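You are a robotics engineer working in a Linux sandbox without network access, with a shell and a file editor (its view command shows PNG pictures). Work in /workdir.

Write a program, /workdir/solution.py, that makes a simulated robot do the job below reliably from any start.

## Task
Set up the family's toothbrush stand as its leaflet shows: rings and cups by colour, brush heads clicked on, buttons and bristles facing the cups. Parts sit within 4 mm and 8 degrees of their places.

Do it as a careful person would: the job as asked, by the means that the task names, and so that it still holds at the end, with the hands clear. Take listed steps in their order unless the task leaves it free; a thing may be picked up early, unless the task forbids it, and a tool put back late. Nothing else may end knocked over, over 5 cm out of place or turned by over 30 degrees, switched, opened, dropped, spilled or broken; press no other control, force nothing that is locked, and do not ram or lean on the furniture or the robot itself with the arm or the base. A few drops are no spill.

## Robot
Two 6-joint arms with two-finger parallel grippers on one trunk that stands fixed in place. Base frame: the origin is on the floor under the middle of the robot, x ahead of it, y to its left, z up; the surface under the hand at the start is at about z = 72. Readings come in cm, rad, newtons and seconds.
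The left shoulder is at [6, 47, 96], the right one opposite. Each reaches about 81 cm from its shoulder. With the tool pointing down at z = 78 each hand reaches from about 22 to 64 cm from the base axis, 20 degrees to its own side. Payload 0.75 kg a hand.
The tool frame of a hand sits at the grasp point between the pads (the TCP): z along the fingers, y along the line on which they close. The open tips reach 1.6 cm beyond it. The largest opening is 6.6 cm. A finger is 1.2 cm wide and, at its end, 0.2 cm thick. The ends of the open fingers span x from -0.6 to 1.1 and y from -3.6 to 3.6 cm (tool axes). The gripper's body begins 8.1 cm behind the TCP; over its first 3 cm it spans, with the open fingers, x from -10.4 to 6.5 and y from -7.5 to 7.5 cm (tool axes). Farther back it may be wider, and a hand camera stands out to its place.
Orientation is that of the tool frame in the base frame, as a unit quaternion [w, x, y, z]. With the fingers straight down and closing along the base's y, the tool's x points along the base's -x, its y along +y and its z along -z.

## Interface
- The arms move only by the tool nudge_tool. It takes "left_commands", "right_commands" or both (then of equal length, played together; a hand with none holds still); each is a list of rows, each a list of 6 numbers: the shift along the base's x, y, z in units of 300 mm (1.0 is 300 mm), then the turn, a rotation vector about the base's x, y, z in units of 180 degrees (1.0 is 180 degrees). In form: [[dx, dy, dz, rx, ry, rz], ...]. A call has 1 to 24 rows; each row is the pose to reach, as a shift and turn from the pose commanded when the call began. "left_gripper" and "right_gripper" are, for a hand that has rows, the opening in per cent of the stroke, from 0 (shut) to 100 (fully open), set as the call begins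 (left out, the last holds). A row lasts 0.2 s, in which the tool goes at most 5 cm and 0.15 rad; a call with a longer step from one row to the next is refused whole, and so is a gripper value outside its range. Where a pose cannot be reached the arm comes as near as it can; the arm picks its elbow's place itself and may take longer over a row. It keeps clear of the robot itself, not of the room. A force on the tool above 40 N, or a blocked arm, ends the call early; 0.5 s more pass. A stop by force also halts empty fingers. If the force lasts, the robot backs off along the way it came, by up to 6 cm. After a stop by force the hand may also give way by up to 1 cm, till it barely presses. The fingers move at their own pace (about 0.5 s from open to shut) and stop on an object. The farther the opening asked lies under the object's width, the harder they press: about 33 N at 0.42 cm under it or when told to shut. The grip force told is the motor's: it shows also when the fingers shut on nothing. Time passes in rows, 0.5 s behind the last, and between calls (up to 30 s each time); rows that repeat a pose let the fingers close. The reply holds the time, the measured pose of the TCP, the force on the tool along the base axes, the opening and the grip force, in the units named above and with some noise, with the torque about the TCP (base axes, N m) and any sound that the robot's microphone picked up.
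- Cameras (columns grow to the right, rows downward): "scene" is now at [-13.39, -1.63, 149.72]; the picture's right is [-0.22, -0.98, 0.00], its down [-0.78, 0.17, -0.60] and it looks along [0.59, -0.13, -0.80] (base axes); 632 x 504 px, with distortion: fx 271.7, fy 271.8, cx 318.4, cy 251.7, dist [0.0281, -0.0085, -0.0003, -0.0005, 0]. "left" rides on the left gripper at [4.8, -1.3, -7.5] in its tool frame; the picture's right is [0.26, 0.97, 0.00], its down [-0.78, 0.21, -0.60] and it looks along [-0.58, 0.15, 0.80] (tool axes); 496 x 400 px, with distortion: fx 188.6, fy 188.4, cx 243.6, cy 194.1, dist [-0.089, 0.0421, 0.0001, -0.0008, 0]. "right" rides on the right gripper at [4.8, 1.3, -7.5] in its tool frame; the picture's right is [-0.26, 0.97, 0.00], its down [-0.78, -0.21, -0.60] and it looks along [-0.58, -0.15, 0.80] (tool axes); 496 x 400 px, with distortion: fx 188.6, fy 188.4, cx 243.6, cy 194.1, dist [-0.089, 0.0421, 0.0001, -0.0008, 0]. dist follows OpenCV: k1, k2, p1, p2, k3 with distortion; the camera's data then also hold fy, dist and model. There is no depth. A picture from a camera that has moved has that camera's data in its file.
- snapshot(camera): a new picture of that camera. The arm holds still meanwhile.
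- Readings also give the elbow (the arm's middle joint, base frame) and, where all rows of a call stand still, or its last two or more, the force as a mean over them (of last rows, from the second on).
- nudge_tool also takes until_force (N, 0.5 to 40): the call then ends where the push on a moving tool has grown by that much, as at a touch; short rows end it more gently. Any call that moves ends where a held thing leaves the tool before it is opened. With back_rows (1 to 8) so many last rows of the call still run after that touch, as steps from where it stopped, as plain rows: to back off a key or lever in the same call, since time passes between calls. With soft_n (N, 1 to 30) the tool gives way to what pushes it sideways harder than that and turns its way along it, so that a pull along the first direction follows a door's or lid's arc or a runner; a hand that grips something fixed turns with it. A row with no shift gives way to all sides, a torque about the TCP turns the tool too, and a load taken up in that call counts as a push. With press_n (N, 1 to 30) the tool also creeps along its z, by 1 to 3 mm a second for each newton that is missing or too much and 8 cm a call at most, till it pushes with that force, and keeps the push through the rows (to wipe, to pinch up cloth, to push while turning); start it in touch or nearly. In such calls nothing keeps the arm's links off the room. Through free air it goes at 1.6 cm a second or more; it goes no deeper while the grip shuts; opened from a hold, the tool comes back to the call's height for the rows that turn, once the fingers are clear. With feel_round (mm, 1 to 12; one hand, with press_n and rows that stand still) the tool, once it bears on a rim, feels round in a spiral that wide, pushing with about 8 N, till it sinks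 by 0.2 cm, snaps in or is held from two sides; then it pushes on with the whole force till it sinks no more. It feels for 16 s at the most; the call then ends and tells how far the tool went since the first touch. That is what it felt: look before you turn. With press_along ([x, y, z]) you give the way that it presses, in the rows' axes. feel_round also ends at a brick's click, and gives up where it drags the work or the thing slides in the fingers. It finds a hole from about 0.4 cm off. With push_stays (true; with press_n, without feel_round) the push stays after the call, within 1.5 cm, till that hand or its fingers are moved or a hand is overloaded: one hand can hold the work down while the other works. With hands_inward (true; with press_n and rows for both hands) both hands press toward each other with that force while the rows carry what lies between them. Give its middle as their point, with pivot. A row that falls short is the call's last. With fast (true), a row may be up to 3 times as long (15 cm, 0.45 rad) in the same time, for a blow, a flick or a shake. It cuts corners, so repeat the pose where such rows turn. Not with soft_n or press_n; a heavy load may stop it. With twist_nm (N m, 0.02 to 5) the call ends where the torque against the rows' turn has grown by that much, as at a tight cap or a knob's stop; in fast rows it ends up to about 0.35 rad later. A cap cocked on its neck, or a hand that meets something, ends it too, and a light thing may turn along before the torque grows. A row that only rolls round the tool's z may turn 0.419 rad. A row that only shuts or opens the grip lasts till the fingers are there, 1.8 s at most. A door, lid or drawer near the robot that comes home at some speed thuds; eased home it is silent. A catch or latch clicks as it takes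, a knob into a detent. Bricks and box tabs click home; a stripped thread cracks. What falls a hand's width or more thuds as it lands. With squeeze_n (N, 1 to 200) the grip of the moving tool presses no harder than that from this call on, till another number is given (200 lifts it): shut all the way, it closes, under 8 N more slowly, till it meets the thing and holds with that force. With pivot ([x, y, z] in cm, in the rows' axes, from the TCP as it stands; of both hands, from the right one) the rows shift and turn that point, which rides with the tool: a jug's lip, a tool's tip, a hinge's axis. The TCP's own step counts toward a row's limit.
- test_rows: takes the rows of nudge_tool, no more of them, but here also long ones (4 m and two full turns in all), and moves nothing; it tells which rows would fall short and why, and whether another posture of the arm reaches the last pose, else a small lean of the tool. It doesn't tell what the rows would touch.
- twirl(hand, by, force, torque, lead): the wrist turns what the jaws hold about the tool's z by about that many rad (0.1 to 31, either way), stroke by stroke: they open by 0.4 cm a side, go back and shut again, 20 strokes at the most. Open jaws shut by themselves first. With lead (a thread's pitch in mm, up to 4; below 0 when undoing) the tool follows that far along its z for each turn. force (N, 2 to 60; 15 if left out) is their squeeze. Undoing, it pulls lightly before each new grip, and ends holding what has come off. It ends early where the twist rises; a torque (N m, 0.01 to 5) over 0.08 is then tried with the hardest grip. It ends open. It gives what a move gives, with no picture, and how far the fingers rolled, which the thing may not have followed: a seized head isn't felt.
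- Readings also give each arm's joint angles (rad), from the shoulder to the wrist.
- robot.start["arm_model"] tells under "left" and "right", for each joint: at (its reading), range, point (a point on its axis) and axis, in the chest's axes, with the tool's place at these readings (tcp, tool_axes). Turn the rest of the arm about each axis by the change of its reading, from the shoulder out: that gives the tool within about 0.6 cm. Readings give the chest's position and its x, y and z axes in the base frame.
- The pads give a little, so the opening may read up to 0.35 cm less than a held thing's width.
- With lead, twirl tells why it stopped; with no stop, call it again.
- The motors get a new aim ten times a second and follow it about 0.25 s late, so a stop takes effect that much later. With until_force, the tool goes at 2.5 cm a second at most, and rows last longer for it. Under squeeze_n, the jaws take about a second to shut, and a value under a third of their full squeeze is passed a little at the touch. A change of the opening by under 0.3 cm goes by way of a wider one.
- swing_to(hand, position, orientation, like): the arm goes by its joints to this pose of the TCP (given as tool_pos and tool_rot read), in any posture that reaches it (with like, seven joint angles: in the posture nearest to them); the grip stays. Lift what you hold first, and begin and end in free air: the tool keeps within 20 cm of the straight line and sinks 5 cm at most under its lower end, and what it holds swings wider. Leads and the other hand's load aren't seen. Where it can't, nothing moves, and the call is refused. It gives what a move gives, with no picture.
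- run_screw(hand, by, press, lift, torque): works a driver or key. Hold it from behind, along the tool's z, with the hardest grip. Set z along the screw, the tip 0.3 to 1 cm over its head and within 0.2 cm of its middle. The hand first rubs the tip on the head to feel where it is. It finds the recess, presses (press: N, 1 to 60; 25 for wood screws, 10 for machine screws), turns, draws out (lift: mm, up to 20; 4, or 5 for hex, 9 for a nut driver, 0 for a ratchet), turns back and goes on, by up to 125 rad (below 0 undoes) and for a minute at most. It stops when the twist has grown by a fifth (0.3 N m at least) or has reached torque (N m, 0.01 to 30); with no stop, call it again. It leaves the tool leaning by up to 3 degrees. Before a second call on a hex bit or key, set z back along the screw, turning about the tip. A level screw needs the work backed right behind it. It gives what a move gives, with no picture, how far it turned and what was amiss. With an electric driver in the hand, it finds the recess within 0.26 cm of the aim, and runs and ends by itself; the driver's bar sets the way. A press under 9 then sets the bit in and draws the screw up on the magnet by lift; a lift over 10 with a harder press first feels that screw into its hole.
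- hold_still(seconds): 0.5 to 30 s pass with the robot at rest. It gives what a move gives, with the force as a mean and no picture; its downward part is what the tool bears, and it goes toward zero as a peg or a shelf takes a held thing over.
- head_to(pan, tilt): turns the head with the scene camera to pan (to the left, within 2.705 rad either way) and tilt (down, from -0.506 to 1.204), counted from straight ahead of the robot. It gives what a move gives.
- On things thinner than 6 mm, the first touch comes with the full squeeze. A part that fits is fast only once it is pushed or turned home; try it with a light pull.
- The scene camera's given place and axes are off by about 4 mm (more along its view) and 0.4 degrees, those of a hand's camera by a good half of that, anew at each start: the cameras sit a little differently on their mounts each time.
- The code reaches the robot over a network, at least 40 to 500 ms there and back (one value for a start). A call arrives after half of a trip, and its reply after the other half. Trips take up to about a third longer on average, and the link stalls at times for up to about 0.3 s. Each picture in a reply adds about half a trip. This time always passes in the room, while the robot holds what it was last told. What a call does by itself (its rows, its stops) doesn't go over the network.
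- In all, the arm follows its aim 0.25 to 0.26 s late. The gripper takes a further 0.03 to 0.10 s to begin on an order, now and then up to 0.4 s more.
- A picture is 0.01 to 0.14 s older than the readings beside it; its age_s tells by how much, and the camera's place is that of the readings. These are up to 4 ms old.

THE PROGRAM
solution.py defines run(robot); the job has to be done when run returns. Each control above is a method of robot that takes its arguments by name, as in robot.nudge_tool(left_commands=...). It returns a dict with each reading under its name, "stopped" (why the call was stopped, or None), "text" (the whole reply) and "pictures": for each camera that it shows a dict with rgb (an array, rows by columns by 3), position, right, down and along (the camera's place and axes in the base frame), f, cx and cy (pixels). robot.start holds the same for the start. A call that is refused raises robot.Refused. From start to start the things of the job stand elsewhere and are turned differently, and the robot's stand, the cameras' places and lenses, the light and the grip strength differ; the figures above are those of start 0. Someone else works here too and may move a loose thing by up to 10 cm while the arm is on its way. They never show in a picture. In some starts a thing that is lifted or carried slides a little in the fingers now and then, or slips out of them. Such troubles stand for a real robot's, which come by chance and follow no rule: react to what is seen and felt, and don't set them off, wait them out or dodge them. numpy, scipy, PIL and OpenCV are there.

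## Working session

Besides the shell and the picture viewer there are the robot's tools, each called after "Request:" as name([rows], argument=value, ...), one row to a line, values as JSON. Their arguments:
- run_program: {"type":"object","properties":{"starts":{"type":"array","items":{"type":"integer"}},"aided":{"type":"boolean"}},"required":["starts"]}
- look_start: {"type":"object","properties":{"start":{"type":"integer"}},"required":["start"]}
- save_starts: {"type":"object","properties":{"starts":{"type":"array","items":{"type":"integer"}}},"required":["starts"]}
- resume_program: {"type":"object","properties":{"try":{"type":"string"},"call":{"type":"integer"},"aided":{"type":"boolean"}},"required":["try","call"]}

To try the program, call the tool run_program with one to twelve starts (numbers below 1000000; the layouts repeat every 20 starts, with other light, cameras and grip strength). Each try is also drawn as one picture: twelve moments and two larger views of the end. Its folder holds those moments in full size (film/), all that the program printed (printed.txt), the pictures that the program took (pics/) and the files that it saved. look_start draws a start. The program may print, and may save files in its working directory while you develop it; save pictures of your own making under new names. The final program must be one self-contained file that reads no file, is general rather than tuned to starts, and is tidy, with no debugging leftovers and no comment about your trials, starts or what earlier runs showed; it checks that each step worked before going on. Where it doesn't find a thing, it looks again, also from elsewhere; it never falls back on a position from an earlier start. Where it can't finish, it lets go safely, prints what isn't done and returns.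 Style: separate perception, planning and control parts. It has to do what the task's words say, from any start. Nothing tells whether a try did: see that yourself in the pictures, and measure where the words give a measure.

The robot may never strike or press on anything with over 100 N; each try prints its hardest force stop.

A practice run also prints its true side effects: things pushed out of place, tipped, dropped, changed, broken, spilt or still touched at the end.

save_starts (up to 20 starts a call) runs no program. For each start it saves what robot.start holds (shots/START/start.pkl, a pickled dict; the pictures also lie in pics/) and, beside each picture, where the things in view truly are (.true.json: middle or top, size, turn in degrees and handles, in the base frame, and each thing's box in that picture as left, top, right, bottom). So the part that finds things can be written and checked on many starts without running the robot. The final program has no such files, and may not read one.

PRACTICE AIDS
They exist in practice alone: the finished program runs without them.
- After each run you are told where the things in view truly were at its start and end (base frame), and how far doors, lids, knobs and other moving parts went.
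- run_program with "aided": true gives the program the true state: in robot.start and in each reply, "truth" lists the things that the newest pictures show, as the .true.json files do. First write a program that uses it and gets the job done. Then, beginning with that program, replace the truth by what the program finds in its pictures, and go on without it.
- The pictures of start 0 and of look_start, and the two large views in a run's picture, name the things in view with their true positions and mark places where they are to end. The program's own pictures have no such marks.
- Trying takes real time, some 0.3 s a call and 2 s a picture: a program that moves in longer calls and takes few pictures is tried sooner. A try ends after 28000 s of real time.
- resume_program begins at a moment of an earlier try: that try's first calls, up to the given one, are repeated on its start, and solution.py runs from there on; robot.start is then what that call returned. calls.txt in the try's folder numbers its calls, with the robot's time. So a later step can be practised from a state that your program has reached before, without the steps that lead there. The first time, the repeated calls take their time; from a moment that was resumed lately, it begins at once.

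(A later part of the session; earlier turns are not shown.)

```bash
cd /workdir; cat src/f_plan.py
```

```text
# ======================================================================================
# Planning
# ======================================================================================

# heights: where on its axis a part is held, best first.  bites: how far along the fingers that point lies.
# spare: how much wider than the part the fingers open.  depth: how far it goes into or onto its place.
Grip = namedtuple("Grip", "heights bites spare squeeze depth symmetry")
GRIPS = {HANDLE: Grip((6.0, 4.5, 10.2), (0.3, 0.9), 2.4, 200, 1.7, 360),
         RING: Grip((0.9, 0.5), (1.1,), 1.8, 200, 2.65, 10),
         HEAD: Grip((1.6, 2.6), (0.5, 1.15), 2.4, 200, 1.75, 360),
         TUBE: Grip((4.5, 3.4), (0.3, 0.9), 2.6, 18, 1.7, 180),
         CUP: Grip((6.3, 4.5), (0.3,), 1.2, 18, 0.6, 10)}
LIFT = 3.4
Access = namedtuple("Access", "cost grasp away opening")
Transfer = namedtuple("Transfer", "cost arm part goal pick place final")


def width_at(shape, grasp):
    """How wide a part is between the fingers of a grasp."""
    depth, width, _ = shape.section_at(apply(grasp, (0.3, 0, 0.6))[2])
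    return 2 * np.hypot(depth * grasp[0, 1], width * grasp[1, 1])


@cache
def grasps_of(shape):
    """Tool poses in a part's frame, what each costs, and its kind: grasps that the part's symmetry makes alike."""
    grip, poses, costs, kinds = GRIPS[shape], [], [], {}
    options = itertools.product(enumerate(grip.heights), enumerate(grip.bites), (0, 15, 25, 35, 42, 50, 58, 66, 75, 90, 105, 120),
                                (0, 180), range(0, 360, 10))
    for (high, height), (deep, bite), tilt, roll, heading in options:
        poses.append(make_pose(UP * height, hand_turn(rad(heading), rad(tilt), rad(roll))) @ make_pose((-0.3, 0, -bite)))
        costs.append(high + 1.5 * deep + ((tilt - 38) / 22) ** 2 + roll / 90)
        kinds.setdefault((height, bite, tilt, roll, heading % grip.symmetry), []).append(len(poses) - 1)
    return np.array(poses), np.array(costs), np.array(list(kinds.values()))


def grasps_like(shape, grasp):
    """One grasp and those that the part's symmetry makes alike, in the same form."""
    poses = np.array([upright((0, 0, 0), rad(yaw)) @ grasp for yaw in range(0, 360, GRIPS[shape].symmetry)])
    return poses, np.zeros(len(poses)), np.arange(len(poses))[None]


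def arm_balls(chain, q):
    _, points, _ = chain.frames(q)
    centres = np.vstack([np.linspace(chain.shoulder, points[2], 6), np.linspace(points[2], points[4], 8)[1:]])
    return np.c_[centres, np.full(len(centres), 4.0)]


class Space:
    """What one arm has to keep clear of, as balls."""

    def __init__(self, world, arm, other=None, without=()):
        self.world, self.arm, self.chain = world, arm, arm.chain
        points = np.vstack([part.cloud for part in world.known(arm.part, *without)] + [world.clutter])
        self.balls = np.c_[points, np.full(len(points), 0.45)]
        if other:
            self.avoid(np.vstack([Hand(other.tool, other.opening).balls(), arm_balls(other.chain, other.joints)]))

    def avoid(self, balls):
        self.balls = np.vstack([self.balls, balls + [0, 0, 0, 1.5]])

    def apart_from(self, pose, shape):
        """The same space without the top of the handle that a ring or a head at this pose sits on."""
        space = copy.copy(self)
        if shape in (RING, HEAD):
            space.balls = self.balls[np.linalg.norm((self.balls[:, :3] - pose[:3, 3]) / [1.6, 1.6, 3.2], axis=1) > 1]
        return space

    def headroom(self, hand):
        """The room under the hand; the fingertips may come much nearer to the ground than the rest."""
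        above = hand.corners[:, 2] - self.world.ground(hand.corners, 0.3)
        return np.where(apply(hand.back, hand.corners)[:, 2] > 0, 6 * above - 0.3, above - 0.3).min()

    def gap(self, q, opening, load=None, target=None):
        """The room round the arm, up to 2 cm.  load: a shape and its pose in the hand.  target: points between the fingers."""
        hand = Hand(self.chain.forward(q), opening)
        gaps = [2.0, self.headroom(hand)]
        local = apply(hand.back, self.balls[:, :3])
        near = (np.abs(local - [-3, 0, -7.2]) - [9.5, 7.5, 8.8]).max(axis=1) < self.balls[:, 3] + 2
        if near.any():
            gaps.append((hand.distance(self.balls[near, :3]) - self.balls[near, 3]).min())
        if target is not None:
            gaps.append((hand.distance(target).min() - 0.15) * 4)
        if load and min(gaps) > 0:
            shape, pose = load[0], hand.tool @ load[1]
            near = np.linalg.norm(self.balls[:, :3] - apply(pose, shape.middle), axis=1) < shape.extent + self.balls[:, 3] + 2
            if near.any():
                gaps.append((shape.distance(apply(inverse(pose), self.balls[near, :3])) - self.balls[near, 3]).min())
            cloud = apply(pose, shape.cloud)
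            gaps.append((cloud[:, 2] - self.world.ground(cloud, 1.0)).min() - 0.3)
        links = arm_balls(self.chain, q)[6:]
        high = self.balls[self.balls[:, 2] + self.balls[:, 3] > links[:, 2].min() - 6]
        if len(high) and min(gaps) > 0:
            gaps.append((cdist(links[:, :3], high[:, :3]) - links[:, 3:] - high[:, 3]).min())
        return min(gaps)

    def line_gap(self, tool, shift, opening, target=None):
        """The least room on a straight way from a tool pose."""
        least = 2.0
        for share in np.linspace(1, 0, int(np.linalg.norm(shift) / 1.2) + 2)[:-1]:
            q = self.chain.solve(shifted(tool, shift * share))
            least = min(least, self.gap(q, opening, target=target) if self.chain.strain(q) < np.inf else -1)
            if least < 0:
                break
        return least

    def access(self, shape, pose, grasp):
        """How the hand gets to a grasp on a part at pose, or away from it; None if it can't."""
        tool, target, width = pose @ grasp, apply(pose, shape.cloud), width_at(shape, grasp)
        if Hand(tool, width).distance(target).min() < -0.22:
            return None
        q, best = self.chain.solve(tool), None
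        opening = min(STROKE, width + GRIPS[shape].spare)
        if self.gap(q, width + 1.0) > self.gap(q, opening) + 0.15 < 0.9:
            opening = min(opening, width + 1.0)
        room = self.gap(q, opening, target=target)
        if room > 0:
            room = min(room, self.line_gap(tool, UP * LIFT, width))
        back = -tool[:3, 2]
        for extra, way in ((0, back), (0.2, UP), (0.3, unit(back * [1, 1, 0] + UP * 0.3))) if room > 0 else ():
            away = way * (3.5 + 1.1 * shape.radius)
            least = min(room, self.line_gap(tool, away, opening, target))
            if least > 0 and self.gap(self.chain.solve(shifted(tool, away)), opening, target=target) > 0.5:
                cost = extra + 3 * max(1 - least, 0) ** 2
                best = best if best and best.cost <= cost else Access(cost, grasp, away, opening)
                if least == room:
                    break
        return best

    def raised(self, q, level):
        """The joint angles with the tool lifted to a level, and drawn in as far as that needs."""
        tool = self.chain.forward(q)
        inward = unit((self.chain.shoulder - tool[:3, 3]) * [1, 1, 0])
        tries = self.chain.solve(np.array([shifted(tool, UP * max(level - tool[2, 3], 0) + inward * d) for d in range(0, 16, 2)]))
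        good = tries[self.chain.strain(tries) < np.inf]
        return good[0] if len(good) else q

    def route(self, goal, opening, load=None):
        """Joint waypoints to the goal, over as low a way as is clear; None if none is found."""
        start, chain = self.arm.joints, self.chain
        ends = np.array([chain.forward(q)[:3, 3] for q in (start, goal)])
        leeway = np.minimum([self.gap(q, opening, load) for q in (start, goal)], 0.5) - 0.15

        @cache
        def clear(a, b, wide):
            count = int((np.abs(np.subtract(a, b)) * [60, 60, 45, 20, 22, 12]).sum() / 1.5) + 2
            for q in np.random.default_rng(0).permutation(np.linspace(a, b, count)):
                apart = np.linalg.norm(ends - chain.forward(q)[:3, 3], axis=1)
                if self.gap(q, opening, load) < min(1.2 if wide else 0.4, (leeway + 0.2 * wide * apart).min()):
                    return False
            return True

        def ways():
            yield []
            levels = ends[:, 2].min() + np.array([3, 6, 9, 12, 15, 19, 24])
            for level in levels:
                yield [self.raised(start, level), self.raised(goal, level)]
            chance = np.random.default_rng(1)
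            for _ in range(150):
                first, last = (self.raised(q, chance.choice(levels)) for q in (start, goal))
                middle = self.raised((first + last) / 2 + chance.normal(size=6) * 0.2, chance.choice(levels))
                if chain.strain(middle) < np.inf:
                    yield [first, middle, last]

        for way in ways():
            corners = [tuple(q) for q in [start] + way + [goal]]
            if all(clear(a, b, not way or 0 < i < len(way)) for i, (a, b) in enumerate(zip(corners, corners[1:]))):
                return [np.array(b) for a, b in zip(corners, corners[1:]) if np.abs(np.subtract(a, b)).max() > 1e-3] or [goal]
        return None


class Site:
    """The grasps that one arm has on a part at one pose, worked out as they are asked for."""

    def __init__(self, space, shape, pose, grasps):
        self.space, self.shape, self.pose, self.known = space.apart_from(pose, shape), shape, pose, {}
        self.grasps, costs, self.kinds = grasps
        tools, chain = pose @ self.grasps, space.chain
        strain = np.maximum(*(chain.strain(chain.solve(shifted(tools, UP * z))) for z in (0, LIFT + 1.5)))
        slant = np.abs(tools[:, 2, 1])
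        self.costs = np.where((slant < 0.4) & (tools[:, 2, 2] < -0.05), strain + costs / 2 + 30 * slant ** 2, np.inf)
        self.bounds = self.costs[self.kinds].min(axis=1)

    def best(self, kind):
            best = None
            for i in sorted(self.kinds[kind], key=lambda i: self.costs[i]):
                if self.costs[i] >= (best.cost - 0.1 if best else np.inf):
                    break
                access = self.space.access(self.shape, self.pose, self.grasps[i])
                if access and (not best or access.cost + self.costs[i] < best.cost):
                    best = access._replace(cost=access.cost + self.costs[i])
            self.known[kind] = best
        return self.known[kind]


class Planner:
    """Plans how to take one part nearer to its place."""

    def __init__(self, world, arms, part):
        self.world, self.part, self.shape = world, part, part.shape
        self.spaces = [Space(world, arm, without=[part]) for arm in arms]
        self.here = self.sites(part.pose)

    def sites(self, pose):
        return [Site(space, self.shape, pose, grasps_of(self.shape)) for space in self.spaces]

    def link(self, starts, ends, final=False):
        """The cheapest transfer by one arm between two poses, or None."""
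        best = None
        options = [(bound, i, kind) for i in range(len(starts))
                   for kind, bound in enumerate(starts[i].bounds + ends[i].bounds) if bound < np.inf]
        for bound, i, kind in sorted(options):
            if best and bound > best.cost - 0.2:
                break
            pick = starts[i].best(kind)
            place = pick and ends[i].best(kind)
            if place and (not best or pick.cost + place.cost < best.cost):
                best = Transfer(pick.cost + place.cost, starts[i].space.arm, self.part, ends[i].pose, pick, place, final)
        return best

    def spots(self, toward, room, count=10):
        """Free places on the tray, roomy ones on the way to a point first."""
        world, half = self.world, self.world.tray_size
        grid = apply(world.tray, [(x, y, 0) for x in np.arange(-half[0], half[0]) for y in np.arange(-half[1], half[1])])
        grid = grid[(world.inside_tray(grid) > room + 0.8) & ~np.isfinite(STAND.top(apply(inverse(world.stand), grid), room + 1.5))]
        free = cdist(grid[:, :2], np.vstack([self.spaces[0].balls[:, :3], world.pins])[:, :2]).min(axis=1) - room
        cost = 0.1 * np.linalg.norm(grid - toward, axis=1) + 0.04 * np.linalg.norm(grid - self.part.middle, axis=1) - np.minimum(free, 4.5)
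        cost[free < 1.0] = np.inf
        for _ in range(count):
            if len(cost) and cost.min() < np.inf:
                spot = grid[cost.argmin()]
                cost[np.linalg.norm(grid - spot, axis=1) < 4] = np.inf
                yield spot

    def standing(self, goal):
        """Poses in which the part may be stood on the tray, turned as nearly as at its goal as can be."""
        spots = list(self.spots(goal[:3, 3], self.shape.radius))
        for yaw in sorted(range(-180, 180, 40), key=abs) if GRIPS[self.shape].symmetry > 10 else [0]:
            for spot in spots[:10 if abs(yaw) < 30 else 4]:
                yield upright(spot, yaw_of(goal) + rad(yaw))

    def lying(self, goal):
        """Poses in which the part may be laid on the tray, as it lies now but turned about the vertical."""
        for spot in self.spots(goal[:3, 3], self.shape.extent, 4):
            for yaw in (45, -45, 90, -90, 135, -135, 180, 0):
                yield shifted(resting(self.shape, rotation(UP * rad(yaw)) @ self.part.pose[:3, :3]), spot)

    def direct(self, goal):
        return self.link(self.here, self.sites(goal), final=True)

    def staged(self, goal):
        """A transfer to a pose on the tray from which the goal is easier to reach."""
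        there, best, fallback, found = self.sites(goal), None, None, 0
        for pose in self.standing(goal):
            sites = self.sites(pose)
            first = self.link(self.here, sites)
            second = first and self.link(sites, there)
            fallback = fallback or first
            if second:
                found += 1
                best = min(best or first._replace(cost=np.inf), first._replace(cost=first.cost + second.cost), key=lambda t: t.cost)
                if found == 3:
                    break
        return best or fallback and fallback._replace(cost=fallback.cost + 30)

    def relaid(self, goal):
        """A transfer that lays a lying part so that it can be stood up next."""
        for pose in self.lying(goal):
            sites = self.sites(pose)
            first = self.link(self.here, sites)
            if first and any(self.link(sites, self.sites(up)) for up in itertools.islice(self.standing(goal), 3)):
                return first._replace(cost=first.cost + 40)
        return None

    def best(self, goal):
        plan = self.direct(goal)
        if not plan or plan.cost > 9:
            plan = min(filter(None, (plan, self.staged(goal))), key=lambda p: p.cost, default=None)
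        return plan or (self.relaid(goal) if lean_of(self.part.pose) > 1 else None)

    def onward(self, goal, final):
        """Where the first arm can put the part as it now holds it: at the goal, or else anywhere on the tray."""
        space = self.spaces[0]
        grasps = grasps_like(self.shape, inverse(space.arm.in_hand))
        for pose in itertools.chain([goal] * final, self.standing(goal), self.lying(goal) if self.shape is not RING else ()):
            place = Site(space, self.shape, pose, grasps).best(0)
            if place:
                return Transfer(place.cost, space.arm, self.part, pose, None, place, pose is goal)
        return None


def plan_watch(space, focus, azimuth, points, screens):
    """Joint angles from which an arm's camera sees the points, about square to a view from that azimuth; best first."""
    seat, options = space.arm.eye.seat, []
    for turn, distance, elevation in itertools.product(range(-150, 151, 10), (14, 17, 21, 26, 33), (15, 27, 40)):
        heading = azimuth + rad(turn) + np.pi
        eye = focus + distance * (rotation(UP * heading) @ [-np.cos(rad(elevation)), 0, np.sin(rad(elevation))])
        axes = hand_turn(heading, rad(76 - elevation))
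        cost = distance / 6 + 4 * (1 - abs(np.sin(rad(turn)))) + ((elevation - 25) / 20) ** 2
        options.append((cost, make_pose(eye - axes @ seat[:3, 3], axes), eye))
    joints = space.chain.solve(np.array([tool for _, tool, _ in options]))
    costs = space.chain.strain(joints) / 3 + [cost for cost, _, _ in options]
    good = []
    for i in np.argsort(costs)[:np.isfinite(costs).sum()]:
        if len(good) < 15 and space.gap(joints[i], STROKE) > 1.0:
            hidden = np.any([screen.hides(points, options[i][2]) for screen in screens], axis=0)
            good.append((costs[i] + 6 * hidden.mean(), i))
    return [joints[i] for _, i in sorted(good)]
```

```bash
cd /workdir; cat src/g_control.py src/a_head.py
```

```text
# ======================================================================================
# Control
# ======================================================================================

class Arm:
    """One arm's state, and the aims that make up for its sag and for the play of its sticking joints."""

    PLAY = np.array([4.3, 11.5, 8.3, 2.3, 1.9, 3.7]) / 1000
    SAG = np.array([0, 0.17, 0.17, 0.8, 0.43, 0.8]) / 1000
    STIFFNESS = np.array([43, 265, 227, 10.4, 37, 10.4]) * 100

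    def __init__(self, side, start):
        self.side, self.hand = side, 1 if side == "left" else -1
        self.model = Chain(start["arm_model"][side], make_pose(start["chest position"], np.transpose(start["chest axes"])))
        self.read(start)
        self.eye = Eye(start["pictures"][side], self.model, self.model.forward(self.reading))
        self.aim, self.bias = self.reading.copy(), np.zeros(6)
        self.part, self.in_hand = None, None

    def read(self, reply):
        self.angles = reply[self.side + "_joint angles"]
        q = np.array(self.angles)[Chain.JOINTS]
        self.reading = self.model.refine(make_pose(reply[self.side + "_tool_pos"], self.model.forward(q)[:3, :3]), q)
        self.opening, self.force = reply[self.side + "_opening"], np.array(reply[self.side + "_contact_force"])

    @property
    def chain(self):
        return self.eye.chain

    @property
    def joints(self):
        return self.reading + self.eye.zeros

    @property
    def tool(self):
        return self.chain.forward(self.joints)

    def screens(self, near):
        """What of this arm hides things from a camera; from afar its rough bulk will do."""
        hand = Hand(self.tool, self.opening)
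        return [Balls(arm_balls(self.chain, self.joints)), hand if near else Balls(hand.balls())]

    def stance(self, x, y, z, heading, tilt, roll):
        """The joint angles for a pose that is given for the left arm, in degrees, and mirrored for the right one."""
        return self.chain.solve(make_pose((x, y * self.hand, z), hand_turn(*rad([heading * self.hand, tilt, roll * self.hand]))))

    def slant(self, point):
        """A way down to a point on which each of the three big joints keeps turning."""
        outward = unit((point - self.chain.shoulder) * [1, 1, 0])
        return 0.4 * outward + 0.3 * self.hand * np.cross(outward, UP) - UP

    def rest_aim(self, q):
        """The aim under which the joints rest at q, in the middle of their play."""
        tool, points, axes = self.chain.frames(q)
        weights = ((points[2], 2), (points[4], 4), (apply(tool, (-2, 0, -11)), 6))
        moment = sum(np.cross(axes, place - points)[:, 2] * (np.arange(6) < joints) for place, joints in weights)
        return q - self.eye.zeros + self.SAG * moment + self.bias

    def aims(self, path):
        """The aims that lead along a path of joint angles, and the way that each joint last turns."""
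        way, aims, reached = np.zeros(6), [], self.joints
        for q in path:
            moving = np.abs(q - reached) > 3e-4
            way, reached = np.where(moving, np.sign(q - reached), way), np.where(moving, q, reached)
            aims.append(self.rest_aim(q) + way * self.PLAY)
        return aims, way


class Rig:
    """The robot's controls: joint paths, the grippers and the cameras."""

    def __init__(self, robot):
        self.robot = robot
        self.arms = [Arm(side, robot.start) for side in SIDES]
        self.head = Eye(robot.start["pictures"]["scene"])
        for arm in self.arms:
            self.anchor(arm)

    def other(self, arm):
        return self.arms[arm is self.arms[0]]

    def read(self, reply):
        for arm in self.arms:
            arm.read(reply)
            if arm.part:
                arm.part.pose = arm.tool @ arm.in_hand
        DEBUG["t"] = reply["t"]  #DBG
        return reply

    def anchor(self, arm):
        """Gives the arm a known aim where it stands; rows count from the last aim."""
        arm.aim = arm.rest_aim(arm.joints)
        pose = arm.model.forward(arm.aim)
        quaternion = np.roll(Rotation.from_matrix(pose[:3, :3]).as_quat(), 1)
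        try:
            self.read(self.robot.swing_to(hand=arm.side, position=pose[:3, 3].tolist(),
                                          orientation=quaternion.tolist(), like=list(arm.angles)))
        except self.robot.Refused:
            arm.aim = arm.rest_aim(arm.joints)

    def send(self, aims, **options):
        """Plays lists of aims, one for each arm named; returns the last reply."""
        for arm, todo in aims.items():
            aims[arm] = []
            for a, b in zip([arm.aim] + todo, todo):
                step = difference(arm.model.forward(b), arm.model.forward(a))
                count = int(max(np.linalg.norm(step[:3]) / 4.6, np.linalg.norm(step[3:]) / 0.14)) + 1
                aims[arm] += list(np.linspace(a, b, count + 1)[1:])
        length = max(map(len, aims.values()))
        for chunk in np.array_split(np.arange(length), -(-length // 24)):
            for arm, todo in aims.items():
                begin, rows = arm.model.forward(arm.aim), [todo[min(i, len(todo) - 1)] for i in chunk]
                options[arm.side + "_commands"] = [
                    (difference(arm.model.forward(q), begin) / np.repeat([30, np.pi], 3)).tolist() for q in rows]
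                arm.aim = rows[-1]
            reply = self.read(self.robot.nudge_tool(**options))
            if "click" in reply["text"] or "thud" in reply["text"]: print("   SOUND", reply["text"][:160].replace("\n", " "))  #DBG
            if reply["stopped"] or "out of reach" in reply["text"]:
                print("STOP", reply["stopped"], reply["text"][:200].replace("\n", " "))  #DBG
                for arm in aims:
                    self.anchor(arm)
                raise Trouble(f"the arm was stopped: {reply['stopped'] or 'out of reach'}")
        return reply

    def travel(self, routes, pace=2.4, free=True):
        """Moves arms through their joint waypoints, easing in and out, at about pace cm a row."""
        paths, lengths = {}, {}
        for arm, route in routes.items():
            corners = [arm.joints] + list(route)
            paths[arm] = np.vstack([corners[:1]] + [np.linspace(a, b, 5)[1:] for a, b in zip(corners, corners[1:])])
            tools = [arm.chain.forward(q) for q in paths[arm]]
            steps = np.array([difference(b, a) for a, b in zip(tools, tools[1:])])
            costs = np.c_[np.linalg.norm(steps[:, :3], axis=1), 28 * np.linalg.norm(steps[:, 3:], axis=1),
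                          20 * np.abs(np.diff(paths[arm], axis=0))].max(axis=1)
            lengths[arm] = np.r_[0, np.cumsum(costs + 1e-9)]
        rows = max(length[-1] for length in lengths.values()) / pace + 2
        legs = int(rows / 19) + 1
        ease = (1 - np.cos(np.linspace(0, np.pi, int(rows / legs) + 1)[1:])) / 2
        for leg in range(legs):
            aims, ways = {}, {}
            for arm, length in lengths.items():
                marks = (leg + ease) / legs * length[-1]
                aims[arm], ways[arm] = arm.aims(np.array([np.interp(marks, length, q) for q in paths[arm].T]).T)
                if leg == legs - 1:
                    aims[arm] += [aims[arm][-1]] * 2 + [arm.rest_aim(paths[arm][-1])]
            self.send(aims)
        for arm, path in paths.items():
            if free:
                arm.bias = np.clip(arm.bias + 0.5 * (path[-1] - arm.joints) * np.abs(ways[arm]), -0.03, 0.03)

    def straight(self, arm, goal, pace=1.0, free=True):
        """Moves the tool along a straight line to a pose."""
        start = arm.tool
        count = int(np.linalg.norm(difference(goal, start)[:3]) / 2) + 1
        route = arm.chain.solve(np.array([between(start, goal, (i + 1) / count) for i in range(count)]))
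        if not np.isfinite(route).all() or np.abs(route[-1] - arm.joints).max() > 1.2:
            raise Trouble("a straight move is out of reach")
        self.travel({arm: route}, pace, free)

    def shift(self, arm, shifts):
        """Shifts the aim without turning it, which the arm follows more finely than a turn."""
        start = arm.model.forward(arm.aim)
        self.send({arm: [arm.model.refine(shifted(start, shift), arm.aim) for shift in shifts]})

    def glide(self, arm, point, target):
        """Brings a point that rides with the tool down to a target, on a slant on which no joint has to turn back."""
        way = arm.slant(target)
        for left in (0.75, 0.5, 0.25, 0):
            miss = target - way * left - apply(arm.tool, point)
            self.shift(arm, [miss / 2, miss] + [miss + way * 0.1, miss + way * 0.1 - UP * 0.6] * (left == 0))
            print("   glide", left, ((apply(arm.tool, point) - target + way * left) * 10).round(1), arm.force)  #DBG

    def wiggle(self, arm):
        """Rubs what is held round in a growing spiral, so that it finds the hole on whose rim it rests."""
        angles = np.arange(1, 23) * np.pi / 3.5
        self.shift(arm, [np.array([np.cos(a), np.sin(a), 0]) * (0.2 + 0.025 * a) for a in angles] + [np.zeros(3)])

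    def press(self, arm, point, forces):
        """Pushes straight down at a point that rides with the tool, ever harder till it clicks, and eases off again."""
        give = -arm.chain.jacobian(arm.joints, apply(arm.tool, point))[2] / arm.STIFFNESS
        rest, clicked = arm.rest_aim(arm.joints) + np.sign(give) * arm.PLAY, False
        before, start = apply(arm.tool, point), arm.joints  #DBG
        for force in forces:
            if not clicked:
                reply = self.send({arm: list(np.linspace(arm.aim, rest + give * force, 4)[1:])})
                clicked = "click" in reply["text"]
                print("   press", force, ((apply(arm.tool, point) - before) * 10).round(1), arm.force, ((arm.joints - start) * 1000).round(0), {k: v for k, v in reply.items() if "sound" in k or "hear" in k}, clicked)  #DBG
        self.send({arm: list(np.linspace(arm.aim, arm.rest_aim(arm.joints), 6)[1:])})
        return clicked

    def grip(self, arm, opening, squeeze=200):
        share = float(np.clip(100 * opening / STROKE, 0, 100))
        self.send({arm: [arm.aim] * (7 if opening == 0 else 3)}, squeeze_n=squeeze, **{arm.side + "_gripper": share})

    def look(self, arm=None):
        """A picture from an arm's camera, or else from the head's."""
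        side = arm.side if arm else "scene"
        picture = self.robot.snapshot(camera=side)["pictures"][side]
        if not arm:
            return View(picture, self.head)
        view = View(picture, arm.eye, arm.reading, arm.opening)
        arm.reading = view.joints
        return view
"""Sets up the family toothbrush stand: handles, name rings, brush heads, toothpaste, cups.

Lengths are in cm and angles in rad.  A pose is a 4 x 4 matrix in the base frame.
"""
import copy
import itertools
from collections import namedtuple
from functools import cache, cached_property

import cv2
import numpy as np
from scipy.spatial import ConvexHull
from scipy.spatial.distance import cdist
from scipy.spatial.transform import Rotation
```

```bash
cd /workdir; cat src/b_geometry.py src/bb_shapes.py
```

```text
# ======================================================================================
# Geometry and kinematics
# ======================================================================================

UP = np.array([0.0, 0.0, 1.0])
SIDES = ("left", "right")
STROKE = 6.6
rad = np.radians


class Trouble(Exception):
    """A step did not go as planned; what is known has to be checked again."""


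def unit(v):
    return v / np.maximum(np.linalg.norm(v, axis=-1, keepdims=True), 1e-12)


def wrap(angle):
    return (angle + np.pi) % (2 * np.pi) - np.pi


def rotation(vector):
    return cv2.Rodrigues(np.asarray(vector, float))[0]


def rotation_vector(matrix):
    return Rotation.from_matrix(matrix).as_rotvec()


def make_pose(position=(0, 0, 0), turn=None):
    pose = np.eye(4)
    pose[:3, 3] = position
    if turn is not None:
        pose[:3, :3] = turn
    return pose


def upright(position, yaw=0.0):
    return make_pose(position, rotation(UP * yaw))


def inverse(pose):
    return make_pose(-pose[:3, :3].T @ pose[:3, 3], pose[:3, :3].T)


def apply(pose, points):
    return np.asarray(points) @ pose[:3, :3].T + pose[:3, 3]


def shifted(pose, shift):
    pose = pose.copy()
    pose[..., :3, 3] += shift
    return pose


def twist(six):
    return make_pose(six[:3], rotation(six[3:]))


def difference(goal, pose):
    """Shift and turn, in the base's axes, that take pose to goal."""
    return np.r_[goal[:3, 3] - pose[:3, 3], rotation_vector(goal[:3, :3] @ pose[:3, :3].T)]


def between(a, b, share):
    step = difference(b, a) * share
    return make_pose(a[:3, 3] + step[:3], rotation(step[3:]) @ a[:3, :3])


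def yaw_of(pose):
    return np.arctan2(pose[1, 0] - pose[0, 1], pose[0, 0] + pose[1, 1])


def lean_of(pose):
    return np.arccos(np.clip(pose[2, 2], -1, 1))


def hand_turn(heading, tilt, roll=0.0):
    """Tool axes with the fingers tilted from straight down toward a compass heading."""
    return rotation(UP * heading) @ rotation([0, -tilt, 0]) @ np.diag([-1.0, 1.0, -1.0]) @ rotation(UP * roll)


class Chain:
    """Kinematics of one arm: three joints to a spherical wrist."""

    JOINTS = [0, 1, 3, 4, 5, 6]

    def __init__(self, model, chest):
        self.at = np.array(model["at"])[self.JOINTS]
        self.limits = np.array(model["range"])[self.JOINTS]
        self.points = apply(chest, np.array(model["point"])[self.JOINTS])
        self.axes = unit(np.array(model["axis"])[self.JOINTS]) @ chest[:3, :3].T
        axes = Rotation.from_matrix(np.array(model["tool_axes"]).T).as_matrix()
        self.tool = chest @ make_pose(model["tcp"], axes)
        self.tool, self.points, self.axes = self.frames(np.zeros(6))
        self.at = np.zeros(6)

    @property
    def shoulder(self):
        return self.points[1]

    def moved(self, shift):
        chain = copy.copy(self)
        chain.tool, chain.points = shifted(self.tool, shift), self.points + shift
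        return chain

    def frames(self, q):
        """The tool's pose, and a point on and the direction of each joint's axis."""
        turn, shift = np.eye(3), np.zeros(3)
        points, axes = np.empty((6, 3)), np.empty((6, 3))
        for i in range(6):
            points[i], axes[i] = turn @ self.points[i] + shift, turn @ self.axes[i]
            step = rotation(axes[i] * (q[i] - self.at[i]))
            turn, shift = step @ turn, step @ (shift - points[i]) + points[i]
        return make_pose(shift, turn) @ self.tool, points, axes

    def forward(self, q):
        return self.frames(q)[0]

    def jacobian(self, q, point):
        _, points, axes = self.frames(q)
        return np.vstack([np.cross(axes, point - points).T, axes.T])

    def solve(self, poses):
        """Joint angles for tool poses, with the elbow up and the wrist bent down; NaN out of reach."""
        upper, fore = self.points[2] - self.shoulder, self.points[4] - self.points[2]
        a, b, lead = np.linalg.norm(upper), np.linalg.norm(fore), np.arctan2(upper[0], upper[2])
        wrist = poses[..., :3, :] @ (inverse(self.tool) @ np.r_[self.points[4], 1]) - self.shoulder
        span = np.linalg.norm(wrist, axis=-1)
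        span = np.where((span > 12) & (span < a + b - 0.01), span, np.nan)
        heading = np.arctan2(wrist[..., 1], wrist[..., 0])
        bend = np.arccos((span ** 2 - a * a - b * b) / (2 * a * b))
        pitch = np.arccos(wrist[..., 2] / span) - np.arctan2(b * np.sin(bend), a + b * np.cos(bend))
        cos, sin = np.cos(heading)[..., None], np.sin(heading)[..., None]
        x, y = cos * poses[..., 0, :] + sin * poses[..., 1, :], cos * poses[..., 1, :] - sin * poses[..., 0, :]
        cos, sin = np.cos(pitch + bend)[..., None], np.sin(pitch + bend)[..., None]
        x, z = cos * x - sin * poses[..., 2, :], sin * x + cos * poses[..., 2, :]
        q = [heading, pitch - lead, bend + lead, np.arctan2(y[..., 2], x[..., 2]),
             np.arccos(np.clip(z[..., 2], -1, 1)), np.arctan2(z[..., 1], -z[..., 0])]
        return np.stack(q, -1) * np.sign(self.axes.sum(axis=1))

    def strain(self, q):
        """How near joint angles come to a stretched arm, a straight wrist or a limit; infinite if too near."""
        upper = self.points[2] - self.shoulder
        room = np.stack([q[..., 2] - np.arctan2(upper[0], upper[2]) - 0.25, q[..., 4] - 0.2, 2.0 - np.abs(q[..., 3]),
                         (q - self.limits[:, 0]).min(axis=-1) - 0.1, (self.limits[:, 1] - q).min(axis=-1) - 0.1], -1)
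        cost = (np.maximum(1 - room / 0.45, 0) ** 2).sum(axis=-1) * 3 + 0.15 * q[..., 3] ** 2
        return np.where((room > 0).all(axis=-1), cost, np.inf)

    def refine(self, pose, q):
        """The exact joint angles for a pose that lies close to the one of q."""
        for _ in range(8):
            now = self.forward(q)
            error = difference(pose, now)
            if np.abs(error).max() < 1e-5:
                break
            jacobian = self.jacobian(q, now[:3, 3])
            jacobian[3:] *= 20
            error[3:] *= 20
            q = q + np.linalg.solve(jacobian.T @ jacobian + 1e-2 * np.eye(6), jacobian.T @ error)
        return q


# ======================================================================================
# The shapes of the parts and of the gripper
# ======================================================================================

def circle(centre, radius, count=36):
    """Points of a level circle, and their tangents."""
    angle = (np.arange(count) + 0.5) * 2 * np.pi / count
    spoke = np.c_[np.cos(angle), np.sin(angle), np.zeros(count)]
    return centre + radius * spoke, np.cross(UP, spoke)


def line(a, b, count):
    a, b = np.array(a, float), np.array(b, float)
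    share = (np.arange(count)[:, None] + 0.5) / count
    return a + (b - a) * share, np.tile(unit(b - a), (count, 1))


def join(curves):
    return tuple(np.vstack(part) for part in zip(*curves))


class Shape:
    """A stack of oval sections along z, with its foot at the origin and its front toward +x.

    A section is (z, radius) or (z, half depth, half width, forward offset).  rims are the
    circles (z, radius) and seams the straight lines that show as edges besides the outline.
    plain is the range of z in which the shape is smooth and of one colour.
    """

    def __init__(self, kind, sections, rims=(), seams=(), bore=None, step=0.25, plain=(0, 99), mark=None):
        self.kind, self.bore, self.plain, self.mark = kind, bore, plain, mark
        self.sections = np.array([s if len(s) == 4 else (s[0], s[1], s[1], 0) for s in sections], float)
        self.height = self.sections[-1, 0]
        self.radius = (self.sections[:, 1:3].max(axis=1) + np.abs(self.sections[:, 3])).max()
        self.middle = UP * self.height / 2
        self.extent = np.hypot(self.radius, self.height / 2)
        rows, slopes = [], []
        for low, high in zip(self.sections, self.sections[1:]):
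            if high[0] - low[0] > 0.3 and low[0] < plain[1]:
                count = max(3, int((high[0] - low[0]) / step))
                rows += [low + (high - low) * (i + 0.7) / (count + 0.4) for i in range(count)]
                slopes += [(high - low) / (high[0] - low[0])] * count
        self.rows, self.slopes = np.array(rows), np.array(slopes)
        self.creases = join([circle(UP * z, r, int(16 + 14 * r)) for z, r in rims] + [line(*s) for s in seams])
        self.cloud = self.skin(np.linspace(0, self.height, int(self.height / 0.6) + 2), int(4 + 7 * self.radius))

    def section_at(self, z):
        return [np.interp(z, self.sections[:, 0], self.sections[:, i]) for i in (1, 2, 3)]

    def skin(self, heights, count):
        angle = np.arange(count) * 2 * np.pi / count
        depth, width, offset = (v[:, None] for v in self.section_at(np.asarray(heights)))
        x, y = offset + depth * np.cos(angle), width * np.sin(angle)
        return np.stack([x, y, np.asarray(heights)[:, None] + 0 * x], -1).reshape(-1, 3)

    def distance(self, points):
        """About how far points lie outside the shape, taken as filled."""
        z = points[..., 2]
        best = np.inf
        for level in (z, z - 0.8):
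            level = np.clip(level, 0, self.height)
            depth, width, offset = self.section_at(level)
            x, y = points[..., 0] - offset, points[..., 1]
            side = np.hypot(x, y) * (1 - 1 / np.maximum(np.hypot(x / depth, y / width), 1e-6))
            side = np.where(side > 0, np.minimum(side, np.hypot(x, np.maximum(np.abs(y) - width, 0))), side)
            gap = np.abs(z - level)
            best = np.minimum(best, np.where(gap > 0, np.hypot(np.maximum(side, 0), gap), side))
        return best

    def contains(self, points, skin=0.04):
        z = points[..., 2]
        depth, width, offset = self.section_at(z)
        x, y = points[..., 0] - offset, points[..., 1]
        solid = (z > skin) & (z < self.height - skin) & (np.hypot(x / (depth - skin), y / (width - skin)) < 1)
        if self.bore:
            solid &= np.hypot(x, y) > np.interp(z, *zip(*self.bore)) + skin * (z > self.bore[0][0])
        return solid

    def hides(self, points, eye):
        """Which of the points the shape hides from the eye; both in the shape's frame."""
        way = unit(eye - points)
        reach = 2 * self.extent * np.linspace(0.1, 1, 40) ** 2
        if np.linalg.norm(points - self.middle, axis=1).max() > self.extent + 0.5:
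            level = np.maximum((way[:, :2] ** 2).sum(axis=1), 1e-6)
            nearest = np.clip(-(points[:, :2] * way[:, :2]).sum(axis=1) / level, 0, None)
            reach = nearest[:, None] + np.linspace(-1, 1, 15) * self.radius / np.sqrt(level)[:, None]
            reach = np.clip(reach, 0.15, np.linalg.norm(eye - points, axis=1)[:, None])
        return self.contains(points[:, None] + way[:, None] * np.atleast_2d(reach)[..., None]).any(axis=1)

    def outline(self, eye):
        """Where the sight lines from the eye graze the shape: points and tangents."""
        z, depth, width, offset = self.rows.T
        _, d_depth, d_width, d_offset = self.slopes.T
        angle = np.linspace(0, 2 * np.pi, 49)[:, None]
        cos, sin, rise = np.cos(angle), np.sin(angle), eye[2] - z
        facing = (width * cos * (eye[0] - offset - depth * cos - (d_offset + d_depth * cos) * rise)
                  + depth * sin * (eye[1] - width * sin - d_width * sin * rise))
        k, i = np.nonzero(facing[:-1] * facing[1:] < 0)
        at = (k + facing[k, i] / (facing[k, i] - facing[k + 1, i])) * 2 * np.pi / 48
        cos, sin = np.cos(at), np.sin(at)
        points = np.c_[offset[i] + depth[i] * cos, width[i] * sin, z[i]]
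        return points, unit(np.c_[d_offset[i] + d_depth[i] * cos, d_width[i] * sin, np.ones(len(i))])

    def edges(self, eye):
        points, tangents = join([self.outline(eye), self.creases])
        seen = ~self.hides(points, eye)
        return points[seen], tangents[seen]


class Mark:
    """Patches of another colour that tell a part's front.

    Patches and what may hide them are boxes (back, front, half width, height, half height).  tone rates
    pixels from 0 to 1 as being of the mark, within a window (half width, half height, distance from the axis).
    """

    def __init__(self, patches, others, window, tone):
        back, front, width, z, half = np.array(patches + others).T
        self.walls = np.array([np.c_[back, -width, z - half], np.c_[front, width, z + half]])
        self.patches, self.window, self.tone = len(patches), window, tone
        self.middle = UP * z[:self.patches].mean()

    def seen(self, eye, points):
        """Whether the sight lines through the points first meet a patch; all in the part's frame."""
        near, far = (self.walls - eye)[:, :, None, None] / (points - eye + 1e-9)
        enter, leave = np.minimum(near, far).max(axis=-1), np.maximum(near, far).min(axis=-1)
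        enter[enter > leave] = np.inf
        return enter[:self.patches].min(axis=0) < enter[self.patches:].min(axis=0)


class Stand:
    """The stand, with its origin at the mouth of the middle socket and the cups' wells toward -x."""

    PLACES = (12.35, 5.15, -5.15, -12.35)
    SOCKET_FLOOR, DECK, WELL_FLOOR, TRAY, TABLE = -1.7, -1.0, -1.6, -2.3, -3.2
    FRONT, LABELS, WELLS, STEP, BACK, HALF_WIDTH = -11.3, -10.0, -6.4, -2.9, 2.8, 16.0
    middle = np.array([-3.0, 0, 0])

    def __init__(self):
        curves = [circle((0, 0, 0), 1.77)]
        for y in self.PLACES:
            curves += [circle((0, y, 0), 1.57), circle((0, y, 0), 1.96), circle((self.WELLS, y, self.DECK), 2.5)]
            corners = [(self.LABELS + 0.6 * a, y + 2.2 * b, self.DECK) for a, b in ((1, 1), (1, -1), (-1, -1), (-1, 1))]
            curves += [line(a, b, 8) for a, b in zip(corners, corners[1:] + corners)]
        self.creases = join(curves)

    def top(self, points, margin=0.0):
        x, inside = points[..., 0], np.abs(points[..., 1]) < self.HALF_WIDTH + margin
        inside &= (x > self.FRONT - margin) & (x < self.BACK + margin)
        return np.where(inside, np.where(x > self.STEP - margin, 0, self.DECK), -np.inf)

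    def edges(self, eye):
        return self.creases


COLOURS = ("blue", "pink", "green", "yellow")
STAND = Stand()
SHOULDER, NECK_TOP, CAP = 11.75, 12.65, 2.5
BUTTON = Mark([(1.15, 1.28, 0.5, 8.3, 0.28), (1.15, 1.28, 0.3, 8.3, 0.5)], [(-0.9, 0.9, 0.9, 8.3, 3), (-1.2, 1.2, 0.45, 8.3, 3)],
              (0.95, 1.0, 0.8), lambda rgb: 2.2 - 2.8 * rgb.sum(axis=-1) / np.percentile(rgb.sum(axis=-1) + 1, 75))
BRISTLES = Mark([(0.33, 1.2, 0.45, z, 0.17) for z in (6.2, 6.9)],
                [(-0.3, 0.33, 0.6, 6.5, 1.1), (0.33, 1.2, 0.45, 6.55, 0.17)] + [(0.33, 1.2, 0.27, z, 0.17) for z in (5.85, 7.25)],
                (1.7, 1.5, 0), lambda rgb: 4.2 * np.log((rgb[..., 2] + 25) / (rgb[..., 0] + 25)) - 0.46)
HANDLE = Shape("handle", [(0, 1.27), (8, 1.27), (10.4, 1.22), (SHOULDER - 0.1, 1.15), (SHOULDER, 1.1), (SHOULDER + 0.01, 0.66),
                          (NECK_TOP - 0.12, 0.66), (NECK_TOP, 0.52), (NECK_TOP + 0.01, 0.18), (14.4, 0.18)],
               rims=[(0.03, 1.26), (SHOULDER - 0.05, 1.14), (SHOULDER + 0.02, 0.66), (NECK_TOP - 0.06, 0.6)], mark=BUTTON)
RING = Shape("ring", [(0, 1.16), (0.9, 1.16)], rims=[(0.02, 1.15), (0.88, 1.15), (0.8, 0.72)],
             bore=[(0, 0.72), (0.8, 0.72), (0.9, 0.82)], step=0.2)
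HEAD = Shape("head", [(0, 0.69), (1.85, 0.69), (3, 0.54), (4.1, 0.33), (5.3, 0.29), (5.5, 0.8, 0.6, 0.5), (7.3, 0.8, 0.6, 0.5),
                      (7.6, 0.25)], rims=[(0.02, 0.68)], step=0.2, plain=(0, 5.3), mark=BRISTLES)
TUBE = Shape("tube", [(0, 1.5), (CAP, 1.5), (4, 1.42, 1.56, 0), (8, 0.92, 1.9, 0), (12.7, 0.1, 2.25, 0)],
             rims=[(0.02, 1.49), (CAP, 1.5)], seams=[((0, -2.1, 12.7), (0, 2.1, 12.7), 16)], step=0.35, plain=(CAP, 12.7))
CUP = Shape("cup", [(0, 2.25), (7.8, 2.9)], rims=[(0.02, 2.24), (7.77, 2.9), (7.8, 2.72)],
            bore=[(0.3, -1), (0.31, 2.1), (7.8, 2.72)], step=0.3)


class Hand:
    """The gripper at a pose, as convex pieces."""

    FINGER = [[(x, y, 1.55) for x in (-0.12, 0.87) for y in (0, 0.15)]
              + [(1.45, 0, -1.2), (-0.65, 0, -1.2), (2.05, 0.35, -4.1), (1.95, 2.35, -3.9), (-1.6, 0.5, -6.1), (-1.6, 2.5, -6.1)],
              [(x, y, z) for x, z in ((2, -4), (2.5, -4.5), (2.7, -5.1), (2.5, -5.7), (2, -6.1), (-1, -6)) for y in (0.45, 2.5)],
              [(x, y, z) for x in (-1.5, 2) for y in (0.6, 2.65) for z in (-6, -8.5)]]
    PAD = [(x, y, z) for x in (-0.6, 0.9) for y in (0, 0.25) for z in (1.55, -1.2)]
    BODY = [((-3.2, 2.7), (-7.5, 7.5), (-8.1, -12)), ((-3.5, 3.5), (-4, 4), (-12, -16)),
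            ((-12.4, -3), (-2.5, 2.5), (-9, -15)), ((2.7, 6.5), (-3, 3), (-7.3, -10.5))]

    def __init__(self, tool, opening):
        self.tool, self.back = tool, inverse(tool)
        self.planes, self.firsts, corners = self.pieces(round(opening, 1))
        self.corners, self.opening = apply(tool, corners), opening

    def balls(self):
        """Balls (x, y, z, radius) that cover the hand."""
        balls = [(0.3, side * (self.opening / 2 + y), z, r) for side in (-1, 1) for y, z, r in ((0.3, 0, 1.6), (1, -3, 2.3), (1.5, -6.5, 3))]
        balls = np.array(balls + [(0, y, -10, 4.3) for y in (-5, 0, 5)] + [(4.6, 0, -9, 3.9), (-6, 0, -12, 4.5), (-10, 0, -12, 4.5), (0, 0, -15, 4.5)])
        return np.c_[apply(self.tool, balls[:, :3]), balls[:, 3]]

    @classmethod
    def fingers(cls, opening, more=()):
        return [(np.array(piece) + [0, opening / 2, 0]) * [1, side, 1] for piece in cls.FINGER + list(more) for side in (-1, 1)]

    @classmethod
    @cache
    def pieces(cls, opening):
        pieces = cls.fingers(opening, [cls.PAD]) + [np.array(list(itertools.product(*box))) for box in cls.BODY]
        planes = [np.unique(ConvexHull(piece).equations.round(4), axis=0) for piece in pieces]
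        return np.vstack(planes), np.cumsum([0] + [len(p) for p in planes[:-1]]), np.vstack(pieces)

    def heights(self, points):
        return apply(self.back, points) @ self.planes[:, :3].T + self.planes[:, 3]

    def distance(self, points):
        return np.maximum.reduceat(self.heights(points), self.firsts, axis=1).min(axis=1)

    def hides(self, points, eye):
        a, b = self.heights(points) - 0.08, self.heights(eye[None]) - 0.08
        cut = a / (a - b + 1e-9)
        enter = np.maximum.reduceat(np.where(a > 0, np.where(b > 0, 2, cut), 0), self.firsts, axis=1)
        leave = np.minimum.reduceat(np.where((b > 0) & (a <= 0), cut, 1), self.firsts, axis=1)
        return (enter < leave).any(axis=1)


class Balls:
    """Something bulky, such as an arm, as balls (x, y, z, radius)."""

    def __init__(self, balls):
        self.centres, self.radii = balls[:, :3], balls[:, 3]

    def hides(self, points, eye):
        way, offsets = points - eye, self.centres - eye
        share = np.clip(way @ offsets.T / (way ** 2).sum(axis=1)[:, None], 0, 1)
        return (np.linalg.norm(share[..., None] * way[:, None] - offsets, axis=-1) < self.radii).any(axis=1)


# ======================================================================================
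# What is known of the table
# ======================================================================================

class Part:
    """A thing of the job.  Its pose is None while it isn't found; place is its index on the stand."""

    def __init__(self, shape, colour, pose=None, place=None):
        self.shape, self.colour, self.pose, self.place = shape, colour, pose, place
        self.seated, self.tries = False, 0

    def __str__(self):
        return self.shape.kind if self.colour == "pale" else f"{self.colour} {self.shape.kind}"

    @property
    def middle(self):
        return apply(self.pose, self.shape.middle)

    @property
    def cloud(self):
        return apply(self.pose, self.shape.cloud)

    def distance(self, points):
        return self.shape.distance(apply(inverse(self.pose), points))

    def hides(self, points, eye):
        back = inverse(self.pose)
        return self.shape.hides(apply(back, points), apply(back, eye))


class World:
    """The stand, the tray, the parts, and points on everything else that stands about."""

    def __init__(self):
        self.stand = self.tray = self.tray_size = None
        self.clutter = self.pins = np.zeros((0, 3))
        self.parts = ([Part(HANDLE, "pale") for _ in COLOURS] + [Part(RING, c, place=i) for i, c in enumerate(COLOURS)]
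                      + [Part(HEAD, "pale") for _ in COLOURS] + [Part(TUBE, "orange", place=0)]
                      + [Part(CUP, c, place=i) for i, c in enumerate(COLOURS)])

    def known(self, *but):
        return [part for part in self.parts if part.pose is not None and part not in but]

    def seated(self, shape, place):
        return next((p for p in self.parts if p.shape is shape and p.seated and p.place == place), None)

    def inside_tray(self, points):
        """How far within the tray's edge the points lie."""
        return (self.tray_size - np.abs(apply(inverse(self.tray), points)[..., :2])).min(axis=-1)

    def ground(self, points, margin=0.0):
        """The height of the table, the tray or the stand under the points."""
        below = np.where(self.inside_tray(points) > -margin, STAND.TRAY, STAND.TABLE)
        return self.stand[2, 3] + np.maximum(below, STAND.top(apply(inverse(self.stand), points), margin))

    def hides(self, points, eye):
        """Points in a socket or a well are out of sight."""
        return points[:, 2] < self.stand[2, 3] + STAND.top(apply(inverse(self.stand), points)) - 0.25

    def goal(self, shape, place, bearer=None):
        """Where a part belongs, by the pose of what bears it: its handle or else the stand."""
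        if shape in (RING, HEAD):
            handle = self.seated(HANDLE, place).pose if bearer is None else bearer
            return upright(apply(handle, UP * (SHOULDER if shape is RING else NECK_TOP)), yaw_of(self.stand) + np.pi)
        y = STAND.PLACES[place]
        foot = {HANDLE: (0, y, STAND.SOCKET_FLOOR), TUBE: (0, 0, STAND.SOCKET_FLOOR), CUP: (STAND.WELLS, y, STAND.WELL_FLOOR)}
        return (self.stand if bearer is None else bearer) @ upright(foot[shape], np.pi)
```

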